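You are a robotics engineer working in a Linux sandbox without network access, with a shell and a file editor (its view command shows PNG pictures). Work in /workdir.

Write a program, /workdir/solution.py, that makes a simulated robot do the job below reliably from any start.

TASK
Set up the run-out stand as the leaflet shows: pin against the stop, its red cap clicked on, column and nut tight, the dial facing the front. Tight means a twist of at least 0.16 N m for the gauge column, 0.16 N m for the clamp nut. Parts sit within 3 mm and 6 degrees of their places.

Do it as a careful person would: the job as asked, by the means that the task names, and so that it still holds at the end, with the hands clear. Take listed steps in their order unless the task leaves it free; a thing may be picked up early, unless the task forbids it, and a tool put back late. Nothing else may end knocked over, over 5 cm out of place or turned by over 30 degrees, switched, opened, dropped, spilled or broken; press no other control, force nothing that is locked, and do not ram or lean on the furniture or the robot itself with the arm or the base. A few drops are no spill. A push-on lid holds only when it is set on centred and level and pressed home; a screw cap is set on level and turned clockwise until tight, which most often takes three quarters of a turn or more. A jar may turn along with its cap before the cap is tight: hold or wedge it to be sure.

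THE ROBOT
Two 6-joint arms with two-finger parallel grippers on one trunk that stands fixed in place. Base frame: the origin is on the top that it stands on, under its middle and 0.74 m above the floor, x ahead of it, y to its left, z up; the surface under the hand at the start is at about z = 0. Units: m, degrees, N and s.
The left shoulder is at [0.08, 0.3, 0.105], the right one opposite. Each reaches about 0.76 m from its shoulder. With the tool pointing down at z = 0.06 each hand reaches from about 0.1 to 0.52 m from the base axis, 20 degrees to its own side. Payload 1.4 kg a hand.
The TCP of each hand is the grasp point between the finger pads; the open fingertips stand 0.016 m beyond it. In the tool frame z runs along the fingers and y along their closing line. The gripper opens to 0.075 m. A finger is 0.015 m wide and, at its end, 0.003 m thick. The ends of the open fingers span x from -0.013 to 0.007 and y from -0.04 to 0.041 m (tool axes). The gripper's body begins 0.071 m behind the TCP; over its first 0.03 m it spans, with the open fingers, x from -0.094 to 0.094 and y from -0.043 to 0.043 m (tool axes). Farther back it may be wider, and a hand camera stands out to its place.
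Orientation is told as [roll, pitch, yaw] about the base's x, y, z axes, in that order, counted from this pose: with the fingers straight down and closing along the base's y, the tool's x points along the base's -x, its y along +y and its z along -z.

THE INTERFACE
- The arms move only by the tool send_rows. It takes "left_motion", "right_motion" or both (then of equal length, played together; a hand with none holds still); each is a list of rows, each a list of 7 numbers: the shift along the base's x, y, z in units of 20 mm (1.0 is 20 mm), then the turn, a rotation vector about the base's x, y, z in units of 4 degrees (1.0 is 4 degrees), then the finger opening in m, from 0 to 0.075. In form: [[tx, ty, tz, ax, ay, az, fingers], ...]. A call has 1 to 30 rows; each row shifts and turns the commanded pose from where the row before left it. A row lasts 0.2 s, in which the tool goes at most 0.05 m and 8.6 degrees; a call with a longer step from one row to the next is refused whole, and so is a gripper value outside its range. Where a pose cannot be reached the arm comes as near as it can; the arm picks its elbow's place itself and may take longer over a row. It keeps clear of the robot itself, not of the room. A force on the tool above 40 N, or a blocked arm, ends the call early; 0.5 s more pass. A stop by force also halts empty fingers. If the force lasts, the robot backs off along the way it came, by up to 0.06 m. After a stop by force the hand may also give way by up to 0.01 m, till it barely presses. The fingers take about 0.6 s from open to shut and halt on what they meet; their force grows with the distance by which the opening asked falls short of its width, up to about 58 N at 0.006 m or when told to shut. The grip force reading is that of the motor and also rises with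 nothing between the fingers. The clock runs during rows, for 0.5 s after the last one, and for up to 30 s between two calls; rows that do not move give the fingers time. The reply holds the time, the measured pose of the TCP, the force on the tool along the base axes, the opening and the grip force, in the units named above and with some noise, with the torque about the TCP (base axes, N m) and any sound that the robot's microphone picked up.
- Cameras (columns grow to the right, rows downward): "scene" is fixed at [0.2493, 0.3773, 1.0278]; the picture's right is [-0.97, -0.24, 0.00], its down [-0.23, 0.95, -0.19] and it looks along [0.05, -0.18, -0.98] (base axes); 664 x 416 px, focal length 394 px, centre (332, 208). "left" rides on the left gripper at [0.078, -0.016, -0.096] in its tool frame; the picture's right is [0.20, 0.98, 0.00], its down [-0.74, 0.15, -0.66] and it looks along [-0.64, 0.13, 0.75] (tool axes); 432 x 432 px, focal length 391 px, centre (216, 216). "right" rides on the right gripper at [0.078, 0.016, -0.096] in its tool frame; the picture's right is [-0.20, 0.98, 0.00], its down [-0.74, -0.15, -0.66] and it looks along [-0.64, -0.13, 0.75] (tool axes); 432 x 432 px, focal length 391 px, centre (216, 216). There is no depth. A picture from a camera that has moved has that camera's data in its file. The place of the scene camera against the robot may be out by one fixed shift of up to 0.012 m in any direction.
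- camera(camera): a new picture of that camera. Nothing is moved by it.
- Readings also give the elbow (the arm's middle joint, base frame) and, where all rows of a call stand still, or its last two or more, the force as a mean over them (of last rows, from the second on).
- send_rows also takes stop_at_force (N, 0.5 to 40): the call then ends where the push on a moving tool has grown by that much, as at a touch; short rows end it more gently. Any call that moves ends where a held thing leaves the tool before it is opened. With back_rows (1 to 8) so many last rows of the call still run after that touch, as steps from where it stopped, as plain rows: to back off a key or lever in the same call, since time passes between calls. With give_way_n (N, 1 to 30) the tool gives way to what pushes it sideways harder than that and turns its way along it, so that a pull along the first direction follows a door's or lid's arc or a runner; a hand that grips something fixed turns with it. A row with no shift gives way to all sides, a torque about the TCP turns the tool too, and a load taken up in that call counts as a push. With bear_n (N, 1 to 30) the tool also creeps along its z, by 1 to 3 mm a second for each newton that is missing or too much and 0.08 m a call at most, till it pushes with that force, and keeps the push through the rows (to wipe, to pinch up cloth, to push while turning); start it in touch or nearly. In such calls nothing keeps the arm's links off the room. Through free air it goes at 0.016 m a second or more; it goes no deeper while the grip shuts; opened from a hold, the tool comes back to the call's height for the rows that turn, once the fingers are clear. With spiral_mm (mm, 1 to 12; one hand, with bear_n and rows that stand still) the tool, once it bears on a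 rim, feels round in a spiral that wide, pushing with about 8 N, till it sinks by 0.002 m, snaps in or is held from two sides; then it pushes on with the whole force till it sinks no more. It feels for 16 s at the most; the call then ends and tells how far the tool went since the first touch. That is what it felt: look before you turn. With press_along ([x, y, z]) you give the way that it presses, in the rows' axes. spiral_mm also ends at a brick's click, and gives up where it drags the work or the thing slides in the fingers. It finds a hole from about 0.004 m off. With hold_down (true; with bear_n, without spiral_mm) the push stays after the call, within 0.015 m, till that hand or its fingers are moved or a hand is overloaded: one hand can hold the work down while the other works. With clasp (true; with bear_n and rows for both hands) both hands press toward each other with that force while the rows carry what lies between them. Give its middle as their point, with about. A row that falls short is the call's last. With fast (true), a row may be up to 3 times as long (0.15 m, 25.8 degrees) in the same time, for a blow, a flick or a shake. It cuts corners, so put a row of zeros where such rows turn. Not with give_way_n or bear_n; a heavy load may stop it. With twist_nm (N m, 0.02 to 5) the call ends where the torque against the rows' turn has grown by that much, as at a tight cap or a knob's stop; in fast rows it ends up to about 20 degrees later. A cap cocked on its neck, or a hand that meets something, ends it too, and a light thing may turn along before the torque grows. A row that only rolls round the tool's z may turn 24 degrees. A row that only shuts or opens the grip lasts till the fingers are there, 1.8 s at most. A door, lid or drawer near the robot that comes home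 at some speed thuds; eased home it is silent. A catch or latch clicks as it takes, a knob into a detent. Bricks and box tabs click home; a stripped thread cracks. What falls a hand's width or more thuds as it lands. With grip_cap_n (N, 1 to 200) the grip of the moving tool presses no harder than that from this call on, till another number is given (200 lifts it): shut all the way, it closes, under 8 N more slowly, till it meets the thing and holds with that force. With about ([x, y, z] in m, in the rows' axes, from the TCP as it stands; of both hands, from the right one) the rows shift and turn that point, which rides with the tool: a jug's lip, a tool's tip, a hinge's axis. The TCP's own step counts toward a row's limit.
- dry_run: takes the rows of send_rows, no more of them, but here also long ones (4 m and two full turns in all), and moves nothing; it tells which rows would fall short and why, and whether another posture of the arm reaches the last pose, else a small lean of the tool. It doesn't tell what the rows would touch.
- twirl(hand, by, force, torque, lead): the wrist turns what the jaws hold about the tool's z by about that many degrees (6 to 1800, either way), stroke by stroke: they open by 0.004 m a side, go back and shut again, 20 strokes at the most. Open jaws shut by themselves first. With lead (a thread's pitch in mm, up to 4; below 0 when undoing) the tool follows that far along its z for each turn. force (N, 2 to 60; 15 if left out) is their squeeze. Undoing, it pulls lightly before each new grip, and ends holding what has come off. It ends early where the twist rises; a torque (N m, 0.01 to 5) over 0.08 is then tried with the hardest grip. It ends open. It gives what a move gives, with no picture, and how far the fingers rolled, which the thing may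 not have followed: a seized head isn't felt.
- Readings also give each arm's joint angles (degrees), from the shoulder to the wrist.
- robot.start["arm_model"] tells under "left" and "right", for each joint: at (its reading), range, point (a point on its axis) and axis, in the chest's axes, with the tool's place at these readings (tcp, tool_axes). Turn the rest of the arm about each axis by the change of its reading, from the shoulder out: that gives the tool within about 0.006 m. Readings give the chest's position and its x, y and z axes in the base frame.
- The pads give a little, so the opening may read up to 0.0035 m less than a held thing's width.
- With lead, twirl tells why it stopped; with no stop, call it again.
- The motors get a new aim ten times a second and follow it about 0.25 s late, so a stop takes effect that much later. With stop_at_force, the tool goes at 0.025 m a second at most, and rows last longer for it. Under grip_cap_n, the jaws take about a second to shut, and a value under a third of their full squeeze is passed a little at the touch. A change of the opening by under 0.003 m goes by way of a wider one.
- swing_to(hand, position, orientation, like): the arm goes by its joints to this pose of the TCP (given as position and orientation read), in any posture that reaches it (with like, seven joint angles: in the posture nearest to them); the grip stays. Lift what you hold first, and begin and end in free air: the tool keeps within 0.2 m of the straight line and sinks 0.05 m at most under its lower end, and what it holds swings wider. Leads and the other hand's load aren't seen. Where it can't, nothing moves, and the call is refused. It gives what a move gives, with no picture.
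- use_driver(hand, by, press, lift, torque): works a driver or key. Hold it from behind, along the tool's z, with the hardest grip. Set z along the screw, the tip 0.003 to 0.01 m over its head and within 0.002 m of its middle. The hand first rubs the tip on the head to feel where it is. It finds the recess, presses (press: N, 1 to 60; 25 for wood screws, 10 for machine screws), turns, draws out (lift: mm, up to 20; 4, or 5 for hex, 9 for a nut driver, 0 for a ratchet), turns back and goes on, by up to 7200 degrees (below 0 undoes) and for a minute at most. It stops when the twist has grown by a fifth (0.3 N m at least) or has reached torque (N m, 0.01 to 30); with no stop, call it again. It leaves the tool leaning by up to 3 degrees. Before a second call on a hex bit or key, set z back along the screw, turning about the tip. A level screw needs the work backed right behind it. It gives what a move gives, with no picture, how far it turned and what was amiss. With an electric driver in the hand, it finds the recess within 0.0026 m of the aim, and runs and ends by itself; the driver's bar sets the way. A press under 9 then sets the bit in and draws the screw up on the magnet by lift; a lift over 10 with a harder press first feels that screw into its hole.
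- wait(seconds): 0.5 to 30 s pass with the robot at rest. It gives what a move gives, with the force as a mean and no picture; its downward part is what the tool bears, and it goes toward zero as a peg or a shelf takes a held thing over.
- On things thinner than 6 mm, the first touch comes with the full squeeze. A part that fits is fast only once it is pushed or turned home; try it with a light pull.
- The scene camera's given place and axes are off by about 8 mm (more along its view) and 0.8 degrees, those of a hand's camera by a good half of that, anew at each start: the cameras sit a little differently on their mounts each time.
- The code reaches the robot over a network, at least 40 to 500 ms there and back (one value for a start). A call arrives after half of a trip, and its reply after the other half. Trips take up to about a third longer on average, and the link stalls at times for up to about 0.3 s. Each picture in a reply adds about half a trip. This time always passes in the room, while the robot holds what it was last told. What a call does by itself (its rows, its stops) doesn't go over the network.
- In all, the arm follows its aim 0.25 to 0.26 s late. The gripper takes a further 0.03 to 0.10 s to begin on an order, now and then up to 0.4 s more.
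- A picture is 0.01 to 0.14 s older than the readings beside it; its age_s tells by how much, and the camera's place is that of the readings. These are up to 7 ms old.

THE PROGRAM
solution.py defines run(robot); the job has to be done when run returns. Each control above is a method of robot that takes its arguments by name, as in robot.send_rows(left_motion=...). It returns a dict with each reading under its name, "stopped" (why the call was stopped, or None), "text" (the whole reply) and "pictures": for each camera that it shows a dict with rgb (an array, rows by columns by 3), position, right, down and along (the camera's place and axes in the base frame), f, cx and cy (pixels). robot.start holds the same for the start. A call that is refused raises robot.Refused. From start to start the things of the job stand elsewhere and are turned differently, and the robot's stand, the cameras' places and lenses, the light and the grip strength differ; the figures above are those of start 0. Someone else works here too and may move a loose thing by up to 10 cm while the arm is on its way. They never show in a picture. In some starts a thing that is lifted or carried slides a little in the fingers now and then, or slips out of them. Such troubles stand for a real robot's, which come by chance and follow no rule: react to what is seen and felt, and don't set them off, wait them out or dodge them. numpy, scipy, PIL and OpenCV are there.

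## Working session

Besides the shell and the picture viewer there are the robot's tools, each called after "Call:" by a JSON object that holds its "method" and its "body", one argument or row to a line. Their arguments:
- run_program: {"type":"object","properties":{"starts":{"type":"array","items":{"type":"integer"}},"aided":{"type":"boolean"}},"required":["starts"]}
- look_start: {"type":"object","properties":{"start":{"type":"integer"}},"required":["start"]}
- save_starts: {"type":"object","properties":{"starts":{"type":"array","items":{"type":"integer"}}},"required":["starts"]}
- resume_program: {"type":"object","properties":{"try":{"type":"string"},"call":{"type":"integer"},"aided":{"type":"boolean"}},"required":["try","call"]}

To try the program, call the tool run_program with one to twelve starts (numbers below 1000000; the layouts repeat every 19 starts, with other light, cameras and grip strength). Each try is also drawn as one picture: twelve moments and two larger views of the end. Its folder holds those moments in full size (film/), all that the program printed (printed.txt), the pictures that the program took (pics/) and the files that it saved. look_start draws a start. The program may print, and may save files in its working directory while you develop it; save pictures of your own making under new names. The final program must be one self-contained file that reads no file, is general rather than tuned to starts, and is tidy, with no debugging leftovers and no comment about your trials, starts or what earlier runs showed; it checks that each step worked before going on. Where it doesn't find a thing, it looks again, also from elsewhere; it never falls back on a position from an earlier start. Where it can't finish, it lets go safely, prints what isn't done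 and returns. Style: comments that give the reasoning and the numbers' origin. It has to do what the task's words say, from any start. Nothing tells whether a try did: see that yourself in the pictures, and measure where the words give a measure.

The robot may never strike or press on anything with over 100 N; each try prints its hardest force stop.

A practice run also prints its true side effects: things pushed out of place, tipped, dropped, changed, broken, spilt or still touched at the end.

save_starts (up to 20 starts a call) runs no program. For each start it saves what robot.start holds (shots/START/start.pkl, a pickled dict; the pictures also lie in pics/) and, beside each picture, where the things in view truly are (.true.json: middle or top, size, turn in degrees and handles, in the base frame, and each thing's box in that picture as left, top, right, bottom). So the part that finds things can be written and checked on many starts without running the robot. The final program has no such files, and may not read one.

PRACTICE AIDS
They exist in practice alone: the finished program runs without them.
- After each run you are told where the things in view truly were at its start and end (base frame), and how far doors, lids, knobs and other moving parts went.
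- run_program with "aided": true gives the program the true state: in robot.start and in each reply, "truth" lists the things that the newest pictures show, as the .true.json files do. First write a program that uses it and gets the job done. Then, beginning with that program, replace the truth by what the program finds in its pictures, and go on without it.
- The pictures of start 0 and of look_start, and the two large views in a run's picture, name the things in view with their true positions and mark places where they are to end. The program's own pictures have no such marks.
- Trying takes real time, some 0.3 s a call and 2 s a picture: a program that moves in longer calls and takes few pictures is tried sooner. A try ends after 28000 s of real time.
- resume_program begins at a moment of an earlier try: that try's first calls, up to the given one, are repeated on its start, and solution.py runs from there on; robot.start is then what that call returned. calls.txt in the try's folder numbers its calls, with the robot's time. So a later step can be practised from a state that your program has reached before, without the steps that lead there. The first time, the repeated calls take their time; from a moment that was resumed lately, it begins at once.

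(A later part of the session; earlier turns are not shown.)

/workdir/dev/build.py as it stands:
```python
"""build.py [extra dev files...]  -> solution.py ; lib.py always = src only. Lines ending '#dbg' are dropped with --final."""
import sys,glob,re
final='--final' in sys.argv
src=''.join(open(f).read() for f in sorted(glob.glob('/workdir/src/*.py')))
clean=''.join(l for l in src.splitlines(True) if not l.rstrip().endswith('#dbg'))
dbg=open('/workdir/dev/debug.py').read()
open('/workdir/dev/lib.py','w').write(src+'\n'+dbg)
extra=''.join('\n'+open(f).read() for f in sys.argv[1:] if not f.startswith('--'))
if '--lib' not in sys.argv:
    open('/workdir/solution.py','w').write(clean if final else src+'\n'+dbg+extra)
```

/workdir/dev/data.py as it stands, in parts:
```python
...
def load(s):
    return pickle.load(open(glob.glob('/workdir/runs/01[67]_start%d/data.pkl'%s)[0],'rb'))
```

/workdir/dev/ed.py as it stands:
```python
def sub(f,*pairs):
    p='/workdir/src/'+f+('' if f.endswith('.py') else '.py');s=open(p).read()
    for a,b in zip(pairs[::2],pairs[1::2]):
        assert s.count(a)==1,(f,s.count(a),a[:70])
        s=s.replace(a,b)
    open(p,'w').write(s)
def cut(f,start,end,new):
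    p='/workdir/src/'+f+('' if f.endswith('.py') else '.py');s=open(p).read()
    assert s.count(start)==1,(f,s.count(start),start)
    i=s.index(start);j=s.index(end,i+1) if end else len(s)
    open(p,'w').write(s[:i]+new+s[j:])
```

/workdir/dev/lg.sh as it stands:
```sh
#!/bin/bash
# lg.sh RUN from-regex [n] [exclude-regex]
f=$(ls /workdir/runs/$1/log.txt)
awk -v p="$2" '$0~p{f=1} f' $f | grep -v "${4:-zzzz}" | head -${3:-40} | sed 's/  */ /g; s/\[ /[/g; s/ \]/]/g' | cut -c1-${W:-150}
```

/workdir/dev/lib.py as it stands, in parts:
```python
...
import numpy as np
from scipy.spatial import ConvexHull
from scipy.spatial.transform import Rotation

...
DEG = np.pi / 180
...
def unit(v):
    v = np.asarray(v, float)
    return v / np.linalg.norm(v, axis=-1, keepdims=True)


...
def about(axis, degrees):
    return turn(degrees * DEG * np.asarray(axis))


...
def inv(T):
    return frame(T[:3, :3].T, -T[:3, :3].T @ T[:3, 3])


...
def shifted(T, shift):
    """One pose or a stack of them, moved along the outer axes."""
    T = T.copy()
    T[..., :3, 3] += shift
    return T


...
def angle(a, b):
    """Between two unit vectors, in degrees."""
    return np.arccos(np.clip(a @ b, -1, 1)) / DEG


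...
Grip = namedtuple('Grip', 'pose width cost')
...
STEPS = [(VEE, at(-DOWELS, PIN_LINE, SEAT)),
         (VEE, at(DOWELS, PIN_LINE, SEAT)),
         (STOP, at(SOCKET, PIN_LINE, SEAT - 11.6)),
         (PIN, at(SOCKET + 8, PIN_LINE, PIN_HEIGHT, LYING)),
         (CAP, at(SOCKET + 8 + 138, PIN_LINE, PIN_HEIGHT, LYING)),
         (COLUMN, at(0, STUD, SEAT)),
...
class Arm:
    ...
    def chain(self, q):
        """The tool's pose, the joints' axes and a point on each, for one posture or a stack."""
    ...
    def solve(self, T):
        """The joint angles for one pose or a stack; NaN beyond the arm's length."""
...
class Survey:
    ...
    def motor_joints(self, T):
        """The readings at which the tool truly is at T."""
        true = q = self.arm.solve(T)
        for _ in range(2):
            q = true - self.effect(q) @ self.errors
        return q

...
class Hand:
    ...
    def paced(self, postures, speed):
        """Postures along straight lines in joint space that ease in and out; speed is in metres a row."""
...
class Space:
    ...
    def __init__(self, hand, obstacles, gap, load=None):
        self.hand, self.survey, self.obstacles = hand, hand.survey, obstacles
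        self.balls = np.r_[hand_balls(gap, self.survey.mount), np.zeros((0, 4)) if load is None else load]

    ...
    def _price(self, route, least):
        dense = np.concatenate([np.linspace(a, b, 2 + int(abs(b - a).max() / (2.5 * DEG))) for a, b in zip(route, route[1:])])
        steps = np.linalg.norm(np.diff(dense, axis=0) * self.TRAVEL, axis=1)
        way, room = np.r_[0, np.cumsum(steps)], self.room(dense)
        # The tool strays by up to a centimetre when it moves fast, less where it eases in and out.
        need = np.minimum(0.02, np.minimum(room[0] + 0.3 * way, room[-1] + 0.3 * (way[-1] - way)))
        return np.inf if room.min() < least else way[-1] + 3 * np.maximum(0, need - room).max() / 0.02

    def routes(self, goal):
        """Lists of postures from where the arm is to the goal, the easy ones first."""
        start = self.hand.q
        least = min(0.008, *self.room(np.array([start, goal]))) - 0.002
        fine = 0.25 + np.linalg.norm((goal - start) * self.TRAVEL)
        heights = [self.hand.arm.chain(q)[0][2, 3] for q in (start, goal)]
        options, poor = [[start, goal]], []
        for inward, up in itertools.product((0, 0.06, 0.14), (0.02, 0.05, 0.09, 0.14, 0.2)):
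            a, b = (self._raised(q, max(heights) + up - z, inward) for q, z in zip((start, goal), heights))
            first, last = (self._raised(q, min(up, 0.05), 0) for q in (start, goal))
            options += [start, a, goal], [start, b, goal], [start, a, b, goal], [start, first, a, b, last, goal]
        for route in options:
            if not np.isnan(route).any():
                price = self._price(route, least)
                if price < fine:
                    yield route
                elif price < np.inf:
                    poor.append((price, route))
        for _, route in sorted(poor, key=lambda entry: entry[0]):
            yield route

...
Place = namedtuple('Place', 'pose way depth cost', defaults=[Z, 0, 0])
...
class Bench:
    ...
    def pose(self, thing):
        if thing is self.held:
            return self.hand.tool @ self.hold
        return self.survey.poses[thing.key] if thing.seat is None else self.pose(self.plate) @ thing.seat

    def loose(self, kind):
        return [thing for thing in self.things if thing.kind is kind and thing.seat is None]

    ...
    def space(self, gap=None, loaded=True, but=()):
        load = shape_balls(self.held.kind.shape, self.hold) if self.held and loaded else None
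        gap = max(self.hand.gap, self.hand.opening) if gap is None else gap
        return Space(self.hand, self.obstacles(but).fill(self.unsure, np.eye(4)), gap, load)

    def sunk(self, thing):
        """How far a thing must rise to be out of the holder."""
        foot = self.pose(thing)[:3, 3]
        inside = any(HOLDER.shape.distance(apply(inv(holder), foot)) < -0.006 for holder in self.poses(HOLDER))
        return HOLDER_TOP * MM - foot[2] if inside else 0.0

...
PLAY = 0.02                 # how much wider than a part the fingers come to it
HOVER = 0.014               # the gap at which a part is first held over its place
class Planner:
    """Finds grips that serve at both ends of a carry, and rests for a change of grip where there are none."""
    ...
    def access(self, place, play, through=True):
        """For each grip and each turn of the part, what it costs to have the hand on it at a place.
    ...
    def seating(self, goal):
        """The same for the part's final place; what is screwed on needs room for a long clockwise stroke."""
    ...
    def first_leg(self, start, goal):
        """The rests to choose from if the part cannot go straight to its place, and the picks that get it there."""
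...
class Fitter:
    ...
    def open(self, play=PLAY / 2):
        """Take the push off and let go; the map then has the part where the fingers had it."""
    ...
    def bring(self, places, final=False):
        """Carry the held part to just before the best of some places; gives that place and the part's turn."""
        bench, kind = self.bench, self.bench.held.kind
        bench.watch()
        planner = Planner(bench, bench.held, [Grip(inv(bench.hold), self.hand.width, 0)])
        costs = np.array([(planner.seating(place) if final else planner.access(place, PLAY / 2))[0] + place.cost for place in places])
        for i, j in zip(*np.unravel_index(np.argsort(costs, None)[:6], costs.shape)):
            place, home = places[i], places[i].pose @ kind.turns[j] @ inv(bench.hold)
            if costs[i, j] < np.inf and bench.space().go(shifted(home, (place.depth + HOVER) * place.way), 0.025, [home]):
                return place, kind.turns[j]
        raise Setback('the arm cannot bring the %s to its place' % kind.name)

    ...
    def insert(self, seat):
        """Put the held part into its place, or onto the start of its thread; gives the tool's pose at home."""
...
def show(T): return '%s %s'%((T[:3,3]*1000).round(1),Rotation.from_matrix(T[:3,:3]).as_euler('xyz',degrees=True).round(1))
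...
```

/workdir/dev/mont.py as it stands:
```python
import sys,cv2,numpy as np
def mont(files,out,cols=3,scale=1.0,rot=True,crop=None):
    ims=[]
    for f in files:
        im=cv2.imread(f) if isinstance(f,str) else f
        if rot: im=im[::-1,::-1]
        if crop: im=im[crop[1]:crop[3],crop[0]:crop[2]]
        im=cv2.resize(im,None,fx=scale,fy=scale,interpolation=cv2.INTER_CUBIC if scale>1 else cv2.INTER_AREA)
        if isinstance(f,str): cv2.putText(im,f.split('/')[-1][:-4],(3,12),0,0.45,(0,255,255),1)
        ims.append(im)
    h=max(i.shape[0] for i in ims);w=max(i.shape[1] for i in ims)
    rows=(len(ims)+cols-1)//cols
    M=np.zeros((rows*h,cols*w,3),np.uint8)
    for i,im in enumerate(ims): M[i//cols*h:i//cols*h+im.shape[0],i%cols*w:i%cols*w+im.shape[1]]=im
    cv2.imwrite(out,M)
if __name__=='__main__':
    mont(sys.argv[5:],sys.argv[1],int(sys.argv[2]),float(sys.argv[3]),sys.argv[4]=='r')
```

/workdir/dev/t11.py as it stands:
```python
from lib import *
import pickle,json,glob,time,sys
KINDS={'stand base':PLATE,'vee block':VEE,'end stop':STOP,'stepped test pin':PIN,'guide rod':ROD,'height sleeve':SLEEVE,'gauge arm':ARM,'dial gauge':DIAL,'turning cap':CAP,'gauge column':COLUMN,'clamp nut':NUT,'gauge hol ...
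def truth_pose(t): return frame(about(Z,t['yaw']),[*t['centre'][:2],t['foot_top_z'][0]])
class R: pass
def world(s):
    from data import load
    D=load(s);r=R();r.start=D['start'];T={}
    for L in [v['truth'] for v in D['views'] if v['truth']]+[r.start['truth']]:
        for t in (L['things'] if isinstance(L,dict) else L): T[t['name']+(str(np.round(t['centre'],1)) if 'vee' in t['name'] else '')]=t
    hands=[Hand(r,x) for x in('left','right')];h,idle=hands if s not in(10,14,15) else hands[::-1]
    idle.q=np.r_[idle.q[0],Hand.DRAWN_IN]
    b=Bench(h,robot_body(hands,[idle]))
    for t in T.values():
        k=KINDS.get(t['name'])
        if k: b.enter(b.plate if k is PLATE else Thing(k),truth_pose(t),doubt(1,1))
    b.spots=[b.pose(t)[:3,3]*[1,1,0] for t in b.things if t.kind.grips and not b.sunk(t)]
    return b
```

```bash
cd /workdir; W=170 dev/lg.sh 020_start1 'STEP 7 guide rod the part' 42 'KEYS'; echo; W=170 dev/lg.sh 020_start14 'STEP 7' 16 KEYS
```

```text
[823] STEP 7 guide rod the part has slipped out of the fingers t=766
[832] rank guide rod 2 14 [0.5, 0.41, 0.39, 0.38] [392. 271. 27.4] [-24.1 89.9 114.5]
[836] rank guide rod 1 10 [0.37, 0.35, 0.35, 0.32] [241.9 275.8 27.5] [171.2 90. -140.2]
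[840] rank guide rod 1 10 [0.36, 0.34, 0.33, 0.32] [231.1 280. 28.] [-11.1 89.8 38.2]
[859] rank guide rod 7 20 [0.4, 0.39, 0.39, 0.37] [240.8 276.5 27.7] [-17.5 89.9 30.7]
[866] rank guide rod 1 10 [0.34, 0.31, 0.31, 0.3] [240.6 277.1 27.7] [-25.6 89.9 22.9]
[877] rank guide rod 8 18 [0.74, 0.56, 0.5, 0.49] [229.6 274.2 26.7] [178.3 86.1 -134.3]
[877] found guide rod 109
[877] sight guide rod score 0.93 len 38 [0.07 0.74 -0.38 0.2 0.26 -0.25] 110
[877] sight guide rod score 0.82 len 56 [6.55 -1.64 2.96 -1.25 -2.83 -0.01] 111
[879] plan guide rod direct inf 18
[879] via 34.2 [228.3 436.2 5.] [-30. 90. 0.]
[886] pick guide rod [12.1 0. 73.] [180. -60. 180.] [14. -70. 143. 62. 7. -48.]
[887] sight guide rod score 0.78 len 34 [3.67 -1.04 -1.06 1.14 3.11 0.06] 112
[897] STOP stopped in row 1 (left hand): the force on the tool passed its limit at 55 N (the readings are from after the stop); the commanded pose is now the measured one
[897] closed on 0.0143
[898] STEP 7 guide rod the guide rod is not where it was t=840
[906] rank guide rod 2 12 [0.41, 0.41, 0.38, 0.38] [203.9 233.5 27.6] [165.1 90. -146.8]
[912] rank guide rod 1 8 [0.35, 0.35, 0.31] [172.3 208.9 27.6] [-4.4 90. 44.4]
[916] rank guide rod 1 8 [0.57, 0.57, 0.55, 0.38] [234.8 283.2 27.3] [2.4 89.8 51.2]
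[916] found guide rod 113
[918] plan guide rod direct 5.6 0
[922] pick guide rod [-12.1 0. 73.] [180. 60. 180.] [39. 24. 89. 91. 33. 3.]
[923] sight guide rod score 0.45 len 76 [0.37 0.18 1.39 -0.3 -0.06 -0.01] 114
[927] closed on 0.0002
[927] STEP 7 guide rod the guide rod is not where it was t=875
[935] rank guide rod 2 10 [0.46, 0.44, 0.44, 0.43] [396.6 251.2 27.5] [35.5 90. 173.3]
[939] rank guide rod 1 8 [0.35, 0.34, 0.29] [329.7 198.8 27.4] [24.4 89.9 73.9]
[943] rank guide rod 1 8 [0.37, 0.36, 0.34, 0.34] [213.3 269.5 27.1] [142.9 89.9 -167.2]
[956] rank guide rod 7 18 [0.43, 0.43, 0.41, 0.35] [169.7 194.6 27.4] [150.5 90. -161.4]
[962] rank guide rod 1 8 [0.66, 0.65, 0.63, 0.59] [220.2 267.9 27.7] [-3.4 89.9 45.4]
[962] found guide rod 115
[964] plan guide rod direct 8.2 18
[964] via 24.0 [222. 459.7 5.] [-0. 90. 0.]
[969] pick guide rod [9.5 0. 71.5] [180. -60. 180.] [-19. -52. 133. 69. -20. -70.]
[970] sight guide rod score 0.39 len 72 [0.39 -1.11 -0.35 0.15 0.14 0.01] 116
[970] sight guide rod score 0.53 len 59 [1.15 -11.49 -4.46 0.04 0.06 -0.01] 117
[970] STEP 7 guide rod the guide rod is not where it was t=919
[977] rank guide rod 2 7 [0.4, 0.39, 0.38, 0.37] [228.6 263.5 27.9] [-91.3 89.9 -44.5]
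[988] rank guide rod 5 13 [0.47, 0.47, 0.46, 0.42] [390.3 258.3 27.4] [86.3 90. -136.]
[995] rank guide rod 1 8 [0.34, 0.28, 0.28, 0.27] [391.9 268.4 27.6] [-64.9 90. 73.7]
[998] rank guide rod 1 8 [0.56, 0.55, 0.55, 0.38] [232.5 282.1 27.3] [2. 89.8 50.8]

[1020] STEP 7 guide rod t=910
[1021] plan guide rod direct 4.2 0
[1026] pick guide rod [-9.5 0. 71.5] [180. 60. 180.] [84. -47. 145. 68. 38. -58.]
[1026] sight guide rod score 0.85 len 74 [0.7 0.64 -2.8 -0.15 0.2 0.22] 125
[1031] closed on 0.0
[1032] STEP 7 guide rod the guide rod is not where it was t=927
[1045] rank guide rod 2 12 [0.52, 0.52, 0.52, 0.51] [349.4 -298.1 27.7] [-176.8 89.9 -31.4]
[1049] rank guide rod 1 8 [0.64, 0.63, 0.62, 0.62] [342.3 -292.2 27.5] [167.4 89.9 -47.4]
[1050] found guide rod 126
[1051] plan guide rod direct 5.9 0
[1055] pick guide rod [-13.2 0. 70.8] [180. 70. 180.] [-22. 19. 90. 85. -34. 2.]
[1056] sight guide rod score 0.49 len 78 [-0.31 -1.58 -0.16 0.09 -0.03 -0.04] 127
[1060] closed on 0.0001
[1061] STEP 7 guide rod the guide rod is not where it was t=968
[1071] rank guide rod 2 17 [0.47, 0.46, 0.45, 0.4] [383.3 -321.1 27.6] [-150.2 90. -4.8]
[1075] rank guide rod 1 8 [0.59, 0.58, 0.57, 0.53] [370.6 -311.8 27.7] [168.5 89.6 -46.4]
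```

```bash
cd /workdir; python dev/mont.py tmp/m.png 4 0.42 8 runs/020_start1/d{109,110,112,113,114}_*.jpg runs/020_start14/d{125,126,127}_*.jpg; grep -n "guide rod" runs/020_start14/log.txt | head -8 | cut -c1-150
```

```text
48:[ 153]  rank guide rod 14 2 [0.61] [189.5  46.6  18. ] [ -0.3   0.4 -51.9]
49:[ 157]  rank guide rod 1 3 [0.43] [192.7  46.7  17.9] [ -0.8   0.5 -52.2]
52:[ 173]  rank guide rod 9 2 [] []
57:[ 192]  rank guide rod 9 2 [0.56] [191.6  45.2  17.6] [ -0.    0.2 -52. ]
58:[ 195]  rank guide rod 1 3 [0.44] [194.4  45.7  18.1] [ -1.    0.5 -52.2]
66:[ 205]  rank guide rod 35 2 [0.54] [190.1  48.2  18.8] [ -0.    0.5 -52. ]
67:[ 208]  rank guide rod 1 3 [0.43] [195.1  47.3  19. ] [ -1.2   1.  -50.4]
68:[ 262]  rank guide rod 36 35 [0.54, 0.48, 0.46, 0.44] [190.1  48.2  18.8] [ -0.    0.5 -52. ]
```

View /workdir/tmp/m.png

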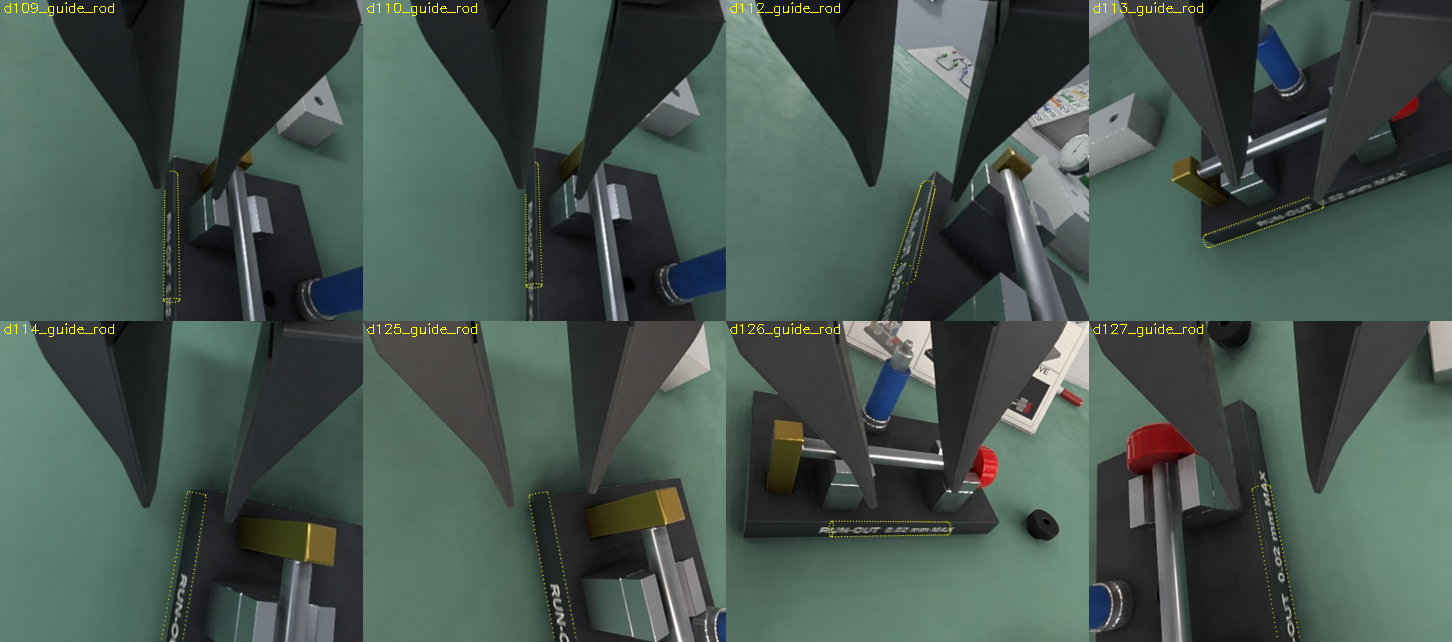

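```bash
cd /workdir; ls runs/020_start1/pics | grep scene | grep png | tr '\n' ' '; grep -n "76[0-9]\.[0-9] s\|77[0-9]\.[0-9] s" runs/020_start1/calls.txt | tr '\n' ';'; ls runs/020_start1/film; cd dev; python - <<'E'
from t11 import *
b=world(1);a=b.hand.arm
for q in ([6.7,47.5,21.5,86.9,-1.1,-13.3],[-10.7,-4.2,69.5,93.2,7.9,13.1],[-16,-12.1,105.1,65.7,10.9,21.3],[-2.7,-4.9,91.3,65.1,-16.9,-40.7]): print(show(a.chain(DEG*np.array(q))[0]))
E
```

```text
000_scene.png 004_scene.png 042_scene.png 156_scene.png 168_scene.png 184_scene.png 198_scene.png 210_scene.png 220_scene.png 244_scene.png 258_scene.png 290_scene.png 304_scene.png 329_scene.png 344_scene.png 373_scene.png 390_scene.png 422_scene.png 432_scene.png 522_scene.png 534_scene.png 568_scene.png 582_scene.png 612_scene.png 639_scene.png 675_scene.png 703_scene.png 704_scene.png 705_scene.png 706_scene.png 707_scene.png 708_scene.png 711_scene.png 549:549 761.8 s send_rows;550:550 761.9 s camera;551:551 762.1 s camera;552:552 762.8 s dry_run;553:553 766.5 s send_rows;554:554 767.8 s send_rows;555:555 768.5 s swing_to;556:556 768.7 s dry_run;557:557 771.0 s send_rows;558:558 771.1 s camera;559:559 771.3 s dry_run;560:560 775.9 s send_rows;561:561 775.9 s camera;562:562 779.9 s dry_run;00_0s.png
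01_50s.png
02_136s.png
03_190s.png
04_315s.png
05_423s.png
06_570s.png
07_712s.png
08_827s.png
09_914s.png
10_973s.png
11_980s.png
[566.5 352.6 136.9] [-175.2   23.7 -158.8]
[330.6 235.8 234.8] [-177.4   22.7  155.2]
[310.9 211.8 111.3] [-178.    23.7  141.1]
[395.6 305.2 156. ] [-172.    31.9 -135.4]
```

```bash
cd /workdir; python - <<'E'
import cv2,numpy as np
ims=[cv2.imread('runs/020_start1/pics/%s_scene.png'%n) for n in ('582','612')]
cv2.imwrite('tmp/m.png',np.hstack(ims))
E
ls runs/020_start1/pics | grep png | sed -n '/^58[0-9]\|^59[0-9]\|^60[0-9]/p' | tr '\n' ' '
```

```text
581_left.png 582_scene.png 589_left.png 592_left.png 595_left.png 598_left.png 601_left.png 604_left.png 607_left.png 
```

View /workdir/tmp/m.png

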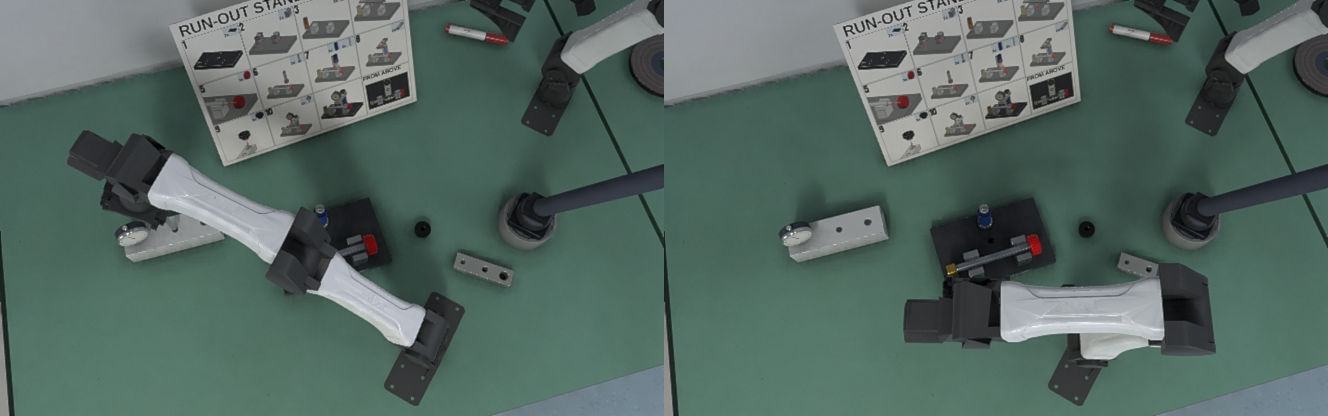

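```bash
cd /workdir; python dev/mont.py tmp/m.png 4 0.7 8 runs/020_start1/pics/{589,592,595,598,601,604,607}_left.png runs/020_start1/film/08*.png; grep -n -i "thud\|heard" runs/020_start1/log.txt | cut -c1-120
```

```text
216:[ 545]    KEYS {'heard': 'snap'}
298:[ 823]    KEYS {'heard': 'thud', 'stopped in row 16 (left hand)': 'the held thing left the tool; the commanded pose 
301:[ 823]    KEYS {'heard': 'thud, thud, thud'}
```

View /workdir/tmp/m.png

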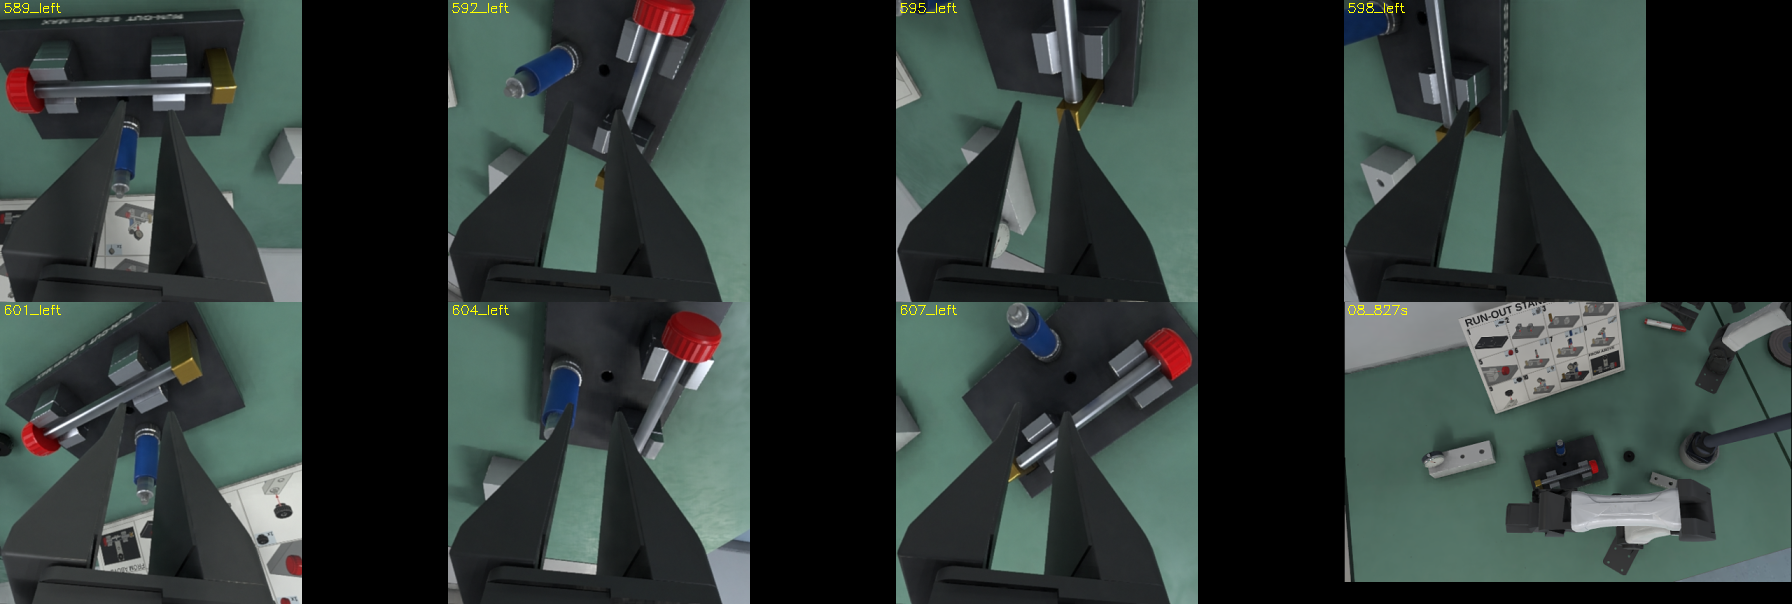

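```bash
cd /workdir; python - <<'E'
import json
d=json.load(open('shots/9/pics/000_scene.true.json'))
L=d['things'] if isinstance(d,dict) else d
print(d.keys() if isinstance(d,dict) else '')
for t in L:
    if t['name'] in('dial gauge','gauge arm','clamp nut','stand base'): print(t)
E
W=170 dev/lg.sh 020_start9 'STEP 10' 60 'KEYS\|  plate\|slide' | head -24; grep "seat gauge arm" runs/020_start[59]/log.txt | sed 's/  */ /g' | cut -c1-150
```

```text
dict_keys(['time_s', 'things'])
{'name': 'stand base', 'centre': [0.3, 0.216, 0.016], 'size': [0.208, 0.132, 0.031], 'yaw': -126.0, 'tilt': 0, 'foot_top_z': [0.0, 0.031], 'box': [285, 147, 368, 226]}
{'name': 'gauge arm', 'centre': [0.084, 0.164, 0.008], 'size': [0.03, 0.108, 0.016], 'yaw': 143.0, 'tilt': 0, 'foot_top_z': [0.0, 0.016], 'box': [386, 163, 414, 195]}
{'name': 'dial gauge', 'centre': [0.575, 0.342, 0.061], 'size': [0.056, 0.02, 0.109], 'yaw': -120.0, 'tilt': 0, 'foot_top_z': [0.006, 0.115], 'box': [208, 197, 228, 217]}
{'name': 'clamp nut', 'centre': [0.149, 0.091, 0.01], 'size': [0.032, 0.032, 0.02], 'yaw': -144.0, 'tilt': 0, 'foot_top_z': [0.0, 0.02], 'box': [377, 147, 388, 158]}
[1262] STEP 10 dial gauge t=1199
[1262] plan dial gauge direct 0.5 0
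[1265] pick dial gauge [0. -2. 72.5] [-180. 30. -90.] [10. 42. 35. 81. 20. 38.]
[1265] sight dial gauge score 0.84 len 187 [0.65 0.43 0.17 0.29 0.01 -0.28] 142
[1269] gripped 0.055 54.4 [-0.43 0.29 3.54 0.07 0.2 0.04]
[1271] hold score 0.80 len 169 [0.4 0.09 -1.54 0.31 -0.13 0.36] SLID 143
[1276] hold score 0.80 len 196 [0.08 -0.02 -0.02 0.19 0.35 0.03] 144
[1276] miss [1.27 -2.8 -7.88 -0.09 -1.09 0.83]
[1280] hold score 0.76 len 198 [0.08 -0.02 -0.01 0.17 0.27 0.08] 146
[1281] miss [0.7 0.35 0.66 -0.12 -0.05 0.]
[1297] insert dial gauge 0 short -1.5 False
[1302] seat dial gauge score 0.87 len 190 off 3.2 [1.77 0.07 -0.39 0.45 1.09 1.48] 149
[1305] seat dial gauge score 0.82 len 183 off 3.4 [1.73 -1.12 -0.02 -0.01 0.91 1.75] 151
[1308] seat dial gauge score 0.83 len 154 off 1.7 [-0.17 -0.8 -0.17 0.04 2.08 1.95] 153
[1312] seat vee block score 0.77 len 144 off 0.8 [-0.13 -0.35 -1.5 -1.75 0.11 -0.95] 155
[1313] seat vee block score 0.79 len 145 off 0.9 [-0.45 0.08 -1.15 -0.9 0.12 -0.51] 157
[1313] seat end stop score 0.94 len 41 off 0.5 [0.26 -0.06 -0.62 0.11 -0.05 0.56] 159
[1314] seat test pin score 0.84 len 92 off 0.5 [-0.38 -0.4 0.39 0.53 -0.63 0.] 161
[1315] seat red cap score 0.84 len 44 off 0.8 [0.23 -0.24 0.3 1.75 -2.17 -0.] 163
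[1315] seat gauge column score 0.88 len 28 off 3.0 [0.02 -0.25 -3.48 0.41 -0.36 -0.] 165
[1316] seat height sleeve score 0.93 len 21 off 0.3 [0.33 -0.09 -0.04 -0.06 -0.23 0.] 167
[1316] seat guide rod score 0.82 len 12 off 0.6 [0.12 -0.04 -0.02 0.1 0.29 -0.] 169
[1317] seat gauge arm score 0.78 len 96 off 2.0 [0.52 -0.15 -0.49 2.35 0.39 1.24] 171
[1318] seat clamp nut score 0.91 len 49 off 1.0 [0.05 -0.03 -0.97 0.3 -0.44 0.] 173
runs/020_start5/log.txt:[ 945] seat gauge arm score 0.83 len 206 off 1.8 [ 0.54 -0.12 -1.25 3.22 -1.1 -0.23] 133
runs/020_start5/log.txt:[1296] seat gauge arm score 0.86 len 55 off 2.2 [-0.02 -0.2 -2.09 -0.93 0.01 -0.47] 164
runs/020_start5/log.txt:[1304] seat gauge arm score 0.75 len 191 off 1.1 [ 0.03 0.35 -0.75 1.65 -0.35 -1.06] 175
runs/020_start9/log.txt:[ 996] seat gauge arm score 0.84 len 213 off 1.7 [ 0.05 -0.09 -1.27 2.77 0.47 0.07] 133
runs/020_start9/log.txt:[1317] seat gauge arm score 0.78 len 96 off 2.0 [ 0.52 -0.15 -0.49 2.35 0.39 1.24] 171
runs/020_start9/log.txt:[1325] seat gauge arm score 0.72 len 185 off 3.0 [ 0.41 0.7 -1.14 2.75 -0.52 1.16] 179
```

```bash
cd /workdir; sed -n 60,190p src/d_view.py; grep -n "def \|^class " src/a_geometry.py | cut -c1-110 | tr '\n' ';' | sed 's/  */ /g'
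```

```text
                share = (0.02 - near[:, None, 2:]) / (far[:, 2:] - near[:, None, 2:])
                points = np.r_[far, (near[:, None] + share * (far - near[:, None])).reshape(-1, 3)]
                cv2.fillConvexPoly(mask, cv2.convexHull(self.pixels(points).round().astype(np.int32)), 1)
        return mask

    def set_hand(self, mount):
        """From now on the fingers hide things, and their own outline is no evidence."""
        self.hand = Shape().join(fingers(self.gap), inv(mount))
        mask = self.cover(self.hand, np.eye(4))
        self.field[cv2.morphologyEx(mask, cv2.MORPH_GRADIENT, np.ones((7, 7))) > 0] = 0
        self.blind |= mask

    def colours(self):
        """Each pixel's colour, by ratios that hold in any light; the 8 keeps the grain of dark pixels out."""
        r, g, b = self.tone.transpose(2, 0, 1) + 8
        return np.select([r > 1.7 * g, (b > 1.25 * g) & (b > 1.6 * r), (np.minimum(r, g) > 1.5 * b) & (r > 0.85 * g),
                          g - np.maximum(r, (r + b) / 2) > 0.04 * (r + g + b)], [RED, BLUE, BRASS, MAT], GREY)

    @staticmethod
    def silhouette(shape, pose):
        """The edges of a shape that face the camera: points on them, their normals in the picture, their weights."""
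        points, tangents, weights = shape.outline(inv(pose)[:3, 3])
        seen, along = apply(pose, points), tangents @ pose[:3, :3].T
        along = along[:, :2] - seen[:, :2] / seen[:, 2:] * along[:, 2:]
        length = np.linalg.norm(along, axis=1)
        ok = (seen[:, 2] > 0.02) & (length > 0.2)
        return points[ok], along[ok, ::-1] * [1, -1] / length[ok, None], weights[ok] * np.minimum(1, length[ok])

    def trace(self, shape, pose, others=None):
        """The part of a silhouette that is in the picture and not hidden."""
        whole = self.silhouette(shape, pose)
        seen = apply(pose, whole[0])
        uv = self.pixels(seen)
        ok = (uv > 3).all(1) & (uv < self.size - 4).all(1)
        for screen, margin in (self.hand, 1.2 * MM), (others, 0.3 * MM):
            if screen is not None and len(screen.solids):
                ok[ok] = ~screen.hides(seen[ok], np.zeros(3), margin)
        return tuple(a[ok] for a in whole)

    def _motion(self, pose, points):
        """The pixels of a shape's points, and how they move with a nudge (n x 2 x 6)."""
        seen = apply(pose, points)
        g = np.concatenate([np.tile(np.eye(2), (len(seen), 1, 1)), -seen[:, :2, None] / seen[:, 2:, None]], 2)
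        g = g * (self.f / seen[:, 2:, None]) @ pose[:3, :3]
        return self.pixels(seen), np.concatenate([g, np.cross(points[:, None], g)], 2)

    def _edges_near(self, uv, normals, reach):
        """The three strongest edges across each point: their offsets in pixels and their strength."""
        steps = np.arange(-reach - 1, reach + 1.1, 0.5)
        tone = 0
        for aside in (-1.5, 0, 1.5):
            where = (uv + aside * normals[:, ::-1] * [1, -1])[:, None] + steps[:, None] * normals[:, None]
            tone = tone + cv2.remap(self.tone, where.astype(np.float32), None, cv2.INTER_LINEAR,
                                    borderMode=cv2.BORDER_REPLICATE) / 3
        slope = np.linalg.norm(self._contrast(tone[:, 2:] - tone[:, :-2]), axis=2)
        a, b, c = slope[:, :-2], slope[:, 1:-1], slope[:, 2:]
        peak = np.where((b >= a) & (b > c), b / (tone[:, 2:-2].mean(2) + 25), 0)
        where = steps[2:-2] + 0.25 * (a - c) / np.minimum(a - 2 * b + c, -1e-6)
        best = np.argsort(-peak, 1)[:, :3]
        peak, where = np.take_along_axis(peak, best, 1), np.take_along_axis(where, best, 1)
        return np.where(peak > 0, where, 99.0), peak ** 2 / (peak ** 2 + self.FAINT ** 2)

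    def pull(self, pose, trace, reach):
        """How the edges within reach (pixels) pull on a traced shape."""
        points, normals, weights = trace
        uv, motion = self._motion(pose, points)
        where, strength = self._edges_near(uv, normals, np.ceil(reach))
        like = strength * np.exp(-0.5 * (where / (0.45 * reach)) ** 2)
        share = like / (like.sum(1, keepdims=True) + 0.1)       # the 0.1 stands for "none of these"
        J = np.einsum('ni,nij->nj', normals, motion)
        found = (strength * np.exp(-0.5 * (where / 1.2) ** 2)).max(1)
        H, b = (J.T * (share.sum(1) * weights)) @ J, J.T @ ((share * where).sum(1) * weights)
        # Glints and blur make a body look up to 0.3 mm larger or smaller, which must not pass for its distance.
        away = np.r_[apply(pose, points).mean(0) @ pose[:3, :3], 0, 0, 0]
        size = np.sqrt(((J @ away) ** 2).mean()) * np.linalg.norm(away) / self.f
        away *= 0.3 * MM / max(size, 0.002)
        lean = H @ away / (1 + away @ H @ away)
        return Match(pose, found @ weights / weights.sum(), weights.sum(), H - np.outer(lean, H @ away), b - lean * (away @ b))

    def apart(self, shape, A, B):
        """How far the edges of a shape at one pose look from those at another, in metres across the line of sight."""
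        points, normals, _ = self.silhouette(shape, B)
        a, b = apply(A, points), apply(B, points)
        return np.percentile(abs(((self.pixels(a) - self.pixels(b)) * normals).sum(1)) * b[:, 2] / self.f, 90)

    def _starts(self, pose, trace, covariance, count):
        """The best places for a trace on a grid over the three widest directions of doubt."""
        points, normals, weights = (a[::1 + len(a) // 200] for a in trace)
        uv, motion = self._motion(pose, points)
        root = np.linalg.cholesky(covariance)
        across = np.einsum('ni,nij->nj', normals, motion) @ root
        power, directions = np.linalg.eigh(across.T @ across / len(uv))
        sigmas = np.sqrt(np.maximum(power[-3:], 1e-9))      # pixels that one standard deviation moves the edge
        halves = np.minimum((2.7 * sigmas / 1.2).round(), [6, 15, 22]).astype(int)
        grid = np.stack(np.meshgrid(*(np.arange(-n, n + 1) * 2.7 / max(n, 1) for n in halves)), -1).reshape(-1, 3)
        grid = grid[(grid ** 2).sum(1) < 3 ** 2]
        steps = grid @ (root @ directions[:, -3:]).T
        field = cv2.GaussianBlur(self.field, (0, 0), max(1.0, 1.5 * sigmas[2] / 22))
        scores = agreement(field, uv + np.tensordot(steps, motion, (1, 2)), normals, weights) - 0.004 * (grid ** 2).sum(1)
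        starts = []
        while len(starts) < count and scores.max() > -1:
            best = scores.argmax()
            starts.append(nudge(pose, steps[best]))
            scores[np.linalg.norm((grid - grid[best]) * sigmas, axis=1) < 3] = -2
        return starts

    def match(self, shape, expected, covariance, others=None, tries=3):
        """Fit a shape that is expected at a pose; None if too little of it is in view."""
        trace = self.trace(shape, expected, others)
        if len(trace[0]) < 12:
            return None
        weight, best, best_value = np.linalg.inv(covariance), None, -np.inf
        for pose in self._starts(expected, trace, covariance, tries):
            for reaches in ((5, 4, 3), (3, 2, 2, 2)):
                trace = self.trace(shape, pose, others)
                if len(trace[0]) < 12:
                    break
                for reach in reaches:
                    fit = self.pull(pose, trace, reach)
                    pose = nudge(pose, np.linalg.solve(fit.H + weight, fit.b + weight @ offset(pose, expected)))
            else:
                fit, away = self.pull(pose, trace, 2), offset(expected, pose)
                value = fit.score - 0.003 * away @ weight @ away
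                if value > best_value:
                    best, best_value = fit, value
        return best

16:class Setback(Exception):;20:class Missing(Setback):;23: def __init__(self, thing):;28:class Dropped(Setback):;34:def unit(v):;39:def turn(vector):;43:def rotvec(R):;47:def about(axis, degrees):;51:def frame(R=None, p=(0, 0, 0)):;59:def at(x=0, y=0, z=0, R=None):;64:def inv(T):;68:def apply(T, points):;72:def shifted(T, shift):;79:def nudge(T, step):;84:def offset(A, B):;90:def difference(A, B):;95:def moved(T, step):;100:def between(A, B, share):;104:def angle(a, b):;109:def bearing(v):;113:def doubt(mm, degrees):;118:def in_axes(covariance, R):;124:def carried(T):;132:class Shape:;139: def __init__(self, spacing=1.5):;146: def _add_edge(self, points, tangents, lift, weight):;151: def line(self, a, b, lift=(0, 0, 0), weight=1.0):;157: def loop(self, points, lift=(0, 0, 0), weight=1.0):;163: def _spokes(axis, n):;168: def ring(self, centre, radius, axis=Z, sunk=0.0, weight=1.0):;173: def solid(self, points):;180: def block(self, low, high):;183: def prism(self, outline, along):;190: def box(self, low, high):;195: def lathe(self, profile, origin=(0, 0, 0), axis=Z, weight=1.0):;213: def join(self, other, T):;220: def fill(self, other, T):;226: def distance(self, points):;230: def hides(self, points, eye, grow=-0.2 * MM):;240: def outline(self, eye):;
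```

```bash
cd /workdir; python - <<'E'
import sys; sys.path.insert(0,'dev')
from ed import *
sub('a_geometry',"from scipy.spatial import ConvexHull\n","from scipy.sparse import coo_matrix\nfrom scipy.sparse.csgraph import dijkstra\nfrom scipy.spatial import ConvexHull\n")
sub('e_hand',
"""        self.hand, self.survey, self.obstacles = hand, hand.survey, obstacles
""","""        self.hand, self.survey, self.obstacles, self.load = hand, hand.survey, obstacles, load
""",
"""    def routes(self, goal):
""","""    def _low_route(self, goal, least):
        \"\"\"The cheapest way through a lattice round the direct one, where it costs to hold the load high.

        What slips out of the fingers low down lands softly and stays near.
        \"\"\"
        arm, start = self.hand.arm, self.hand.q
        direct = arm.chain(np.linspace(start, goal, 3 + int(np.linalg.norm((goal - start) * self.TRAVEL) / 0.015)))[0]
        chord = (direct[-1] - direct[0])[:3, 3] + 0.002 * about(Z, start[0] / DEG)[:, 1]
        sides, ups = np.arange(-5, 6)[:, None, None] * 0.022 * unit(np.cross(Z, chord)), np.arange(-8, 13)[:, None] * 0.012 * Z
        places = direct[:, None, None, :3, 3] + sides + ups
        swing = np.angle(((places - arm.foot) @ [1, 1j, 0]) / ((direct[:, None, None, :3, 3] - arm.foot) @ [1, 1j, 0]))
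        poses = np.tile(direct[:, None, None], places.shape[1:3] + (1, 1))
        poses[..., :3, 3] = places
        poses[..., :3, :3] = Rotation.from_rotvec(swing.reshape(-1, 1) * Z).as_matrix().reshape(swing.shape + (3, 3)) @ poses[..., :3, :3]
        q = np.clip(arm.solve(poses), arm.limits[:, 0] + 2 * DEG, arm.limits[:, 1] - 2 * DEG).reshape(-1, 6)
        index, room = np.arange(len(q)).reshape(swing.shape), np.zeros(len(q))
        ends = index[[0, -1], 5, 8]
        q[ends] = start, goal
        tool = self.survey.tool(np.nan_to_num(q))
        height = (tool[:, 2, :3] @ self.load[:, :3].T).min(1) + tool[:, 2, 3]
        ok = ~np.isnan(q).any(1) & (height > 0.005) & (height < 0.07 + max(0.08, *height[ends]))
        room[ok] = np.minimum(self.room(q[ok]), height[ok] - 0.005)
        toll = 1 + height / 0.03 + 40 * np.maximum(0, 1 - room / 0.022) ** 2
        steps = [(index[tuple(slice(max(0, -d), -d if d > 0 else None) for d in step)].ravel(),
                  index[tuple(slice(max(0, d), d if d < 0 else None) for d in step)].ravel())
                 for step in itertools.product((0, 1), (-1, 0, 1), (-1, 0, 1)) if any(step)]
        a, b = np.concatenate(steps, 1)
        a, b = (end[np.minimum(room[a], room[b]) > max(least - 0.005, 0)] for end in (a, b))
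        lengths = np.hypot(np.linalg.norm((tool[a] - tool[b])[:, :3, 3], axis=1), 0.1 * np.linalg.norm(q[a] - q[b], axis=1))
        graph = coo_matrix((lengths * (toll[a] + toll[b]), (a, b)), (len(q), len(q))).tocsr()
        before, nodes = dijkstra(graph, indices=ends[0], return_predecessors=True)[1], [ends[1]]
        while before[nodes[0]] >= 0:
            nodes.insert(0, before[nodes[0]])
        route = q[nodes]
        route[1:-1] = (route[:-2] + 2 * route[1:-1] + route[2:]) / 4
        return [list(route)] if len(route) > 1 and self._price(route, least) < np.inf else []

    def routes(self, goal):
""",
"""        fine = 0.25 + np.linalg.norm((goal - start) * self.TRAVEL)
""","""        if self.load is not None:
            yield from self._low_route(goal, least)
        fine = 0.25 + np.linalg.norm((goal - start) * self.TRAVEL)
""")
sub('h_fitter',"place.way), 0.025, [home])","place.way), 0.016, [home])")
E
python dev/build.py --lib; grep -n "def tool" -A4 src/c_arm.py; cat > dev/t15.py <<'E'
from t11 import *
import lib
lib.log=lambda *a:None
for s in map(int,sys.argv[1:]):
    b=world(s);h=b.hand
    for kind,seat in STEPS:
        th=b.loose(kind)[0];P=b.pose(b.plate);goal=Place(P@seat,P[:3,:3]@kind.way,kind.depth)
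        start=Place(b.pose(th),Z,b.sunk(th))
        rests,picks=Planner(b,th,kind.grips).first_leg(start,goal)
        if not picks: print(kind.name,'NONE');th.seat=seat;continue
        grip,turn=picks[0];T=b.pose(th)@turn@grip.pose
        h.q=h.survey.motor_joints(shifted(T,(start.depth+HOVER)*Z));h.gap=h.opening=h.width=grip.width
        b.held,b.hold=th,inv(grip.pose)
        places=rests or [goal]
        pl=Planner(b,th,[Grip(inv(b.hold),grip.width,0)])
        costs=np.array([(pl.access(p,PLAY/2) if rests else pl.seating(p))[0]+p.cost for p in places]);i,j=np.unravel_index(costs.argmin(),costs.shape);p=places[i]
        g=h.survey.motor_joints(shifted(p.pose@kind.turns[j]@inv(b.hold),(p.depth+HOVER)*p.way))
        sp=b.space();t0=time.time();least=min(0.008,*sp.room(np.array([h.q,g])))-0.002
        low=sp._low_route(g,least);t1=time.time()
        def stat(r):
            Q=h.paced(r,0.016);T=h.survey.tool(Q);H=(T[:,2,:3]@sp.load[:,:3].T).min(1)+T[:,2,3];ro=sp.room(Q)
            return 'n %2d h mean %3.0f max %3.0f room min %2.0f mid %2.0f'%(len(Q),H.mean()*1e3,H.max()*1e3,ro.min()*1e3,np.median(ro)*1e3)
        load=sp.load;sp.load=None;old=next(sp.routes(g),None);sp.load=load
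        print('%2d %-13s'%(s,kind.name),'via' if rests else '   ',low and stat(low[0]),'|',old and stat(old),'%.1fs'%(t1-t0),flush=True)
        b.held=None;th.seat=seat
E
cd dev; python t15.py 1 14
```

```text
113:    def tool(self, q):
114-        return self.arm.chain(self.true_joints(q))[0]
115-
116-    def camera(self, q):
117-        return self.tool(q) @ self.mount
 1 vee block         n 12 h mean  43 max  56 room min 14 mid 23 | n 26 h mean 103 max 180 room min 14 mid 40 2.1s
 1 vee block         n 24 h mean  39 max  56 room min 18 mid 27 | n 27 h mean  79 max  98 room min 18 mid 36 2.5s
 1 end stop          n 11 h mean  36 max  46 room min 14 mid 24 | n 12 h mean  37 max  55 room min 14 mid 22 1.2s
 1 test pin          n 34 h mean  56 max  88 room min  2 mid 22 | n 37 h mean 112 max 147 room min  2 mid 40 5.7s
 1 red cap           n 36 h mean  42 max  49 room min 12 mid 24 | n 49 h mean 119 max 183 room min 12 mid 33 3.4s
 1 gauge column      n 28 h mean  41 max  54 room min 16 mid 25 | n 32 h mean  60 max  67 room min 16 mid 40 2.2s
 1 height sleeve     n 21 h mean  66 max 130 room min 16 mid 31 | n 22 h mean  85 max 144 room min 16 mid 36 3.2s
 1 guide rod         n 22 h mean  58 max  76 room min 11 mid 23 | n 33 h mean 117 max 160 room min 13 mid 40 4.3s
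 1 gauge arm         n 47 h mean  72 max 134 room min 14 mid 23 | n 51 h mean 129 max 153 room min 12 mid 40 6.8s
 1 clamp nut         n 31 h mean  75 max 132 room min 15 mid 28 | n 32 h mean  83 max 144 room min 15 mid 30 4.5s
 1 dial gauge        [] | n 32 h mean 127 max 177 room min -23 mid 40 5.0s
14 vee block         n 13 h mean  43 max  53 room min 18 mid 24 | n 15 h mean  49 max  65 room min 18 mid 24 1.2s
14 vee block         n 35 h mean  43 max  56 room min 14 mid 24 | n 45 h mean  79 max 134 room min 12 mid 35 2.8s
14 end stop          n 30 h mean  33 max  47 room min 14 mid 26 | n 42 h mean 116 max 197 room min 14 mid 40 1.9s
14 test pin          n 41 h mean  66 max 100 room min  4 mid 25 | n 44 h mean  85 max 126 room min  4 mid 38 5.3s
14 red cap       via n 39 h mean  48 max  72 room min 14 mid 24 | n 50 h mean 113 max 149 room min 14 mid 40 3.6s
14 gauge column      n 29 h mean  44 max  54 room min 16 mid 26 | n 32 h mean  61 max  68 room min 16 mid 40 1.9s
14 height sleeve     n 26 h mean  65 max 136 room min 16 mid 31 | n 26 h mean  92 max 147 room min 16 mid 40 2.9s
14 guide rod         n 24 h mean  50 max  70 room min 13 mid 22 | n 37 h mean 130 max 215 room min 13 mid 40 2.7s
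14 gauge arm         n 34 h mean  82 max 138 room min 15 mid 30 | n 43 h mean 125 max 142 room min 15 mid 40 3.3s
14 clamp nut         n 22 h mean  81 max 135 room min 15 mid 24 | n 25 h mean 103 max 175 room min 15 mid 35 2.3s
14 dial gauge        [] | n 48 h mean 181 max 326 room min -22 mid 40 4.7s
```

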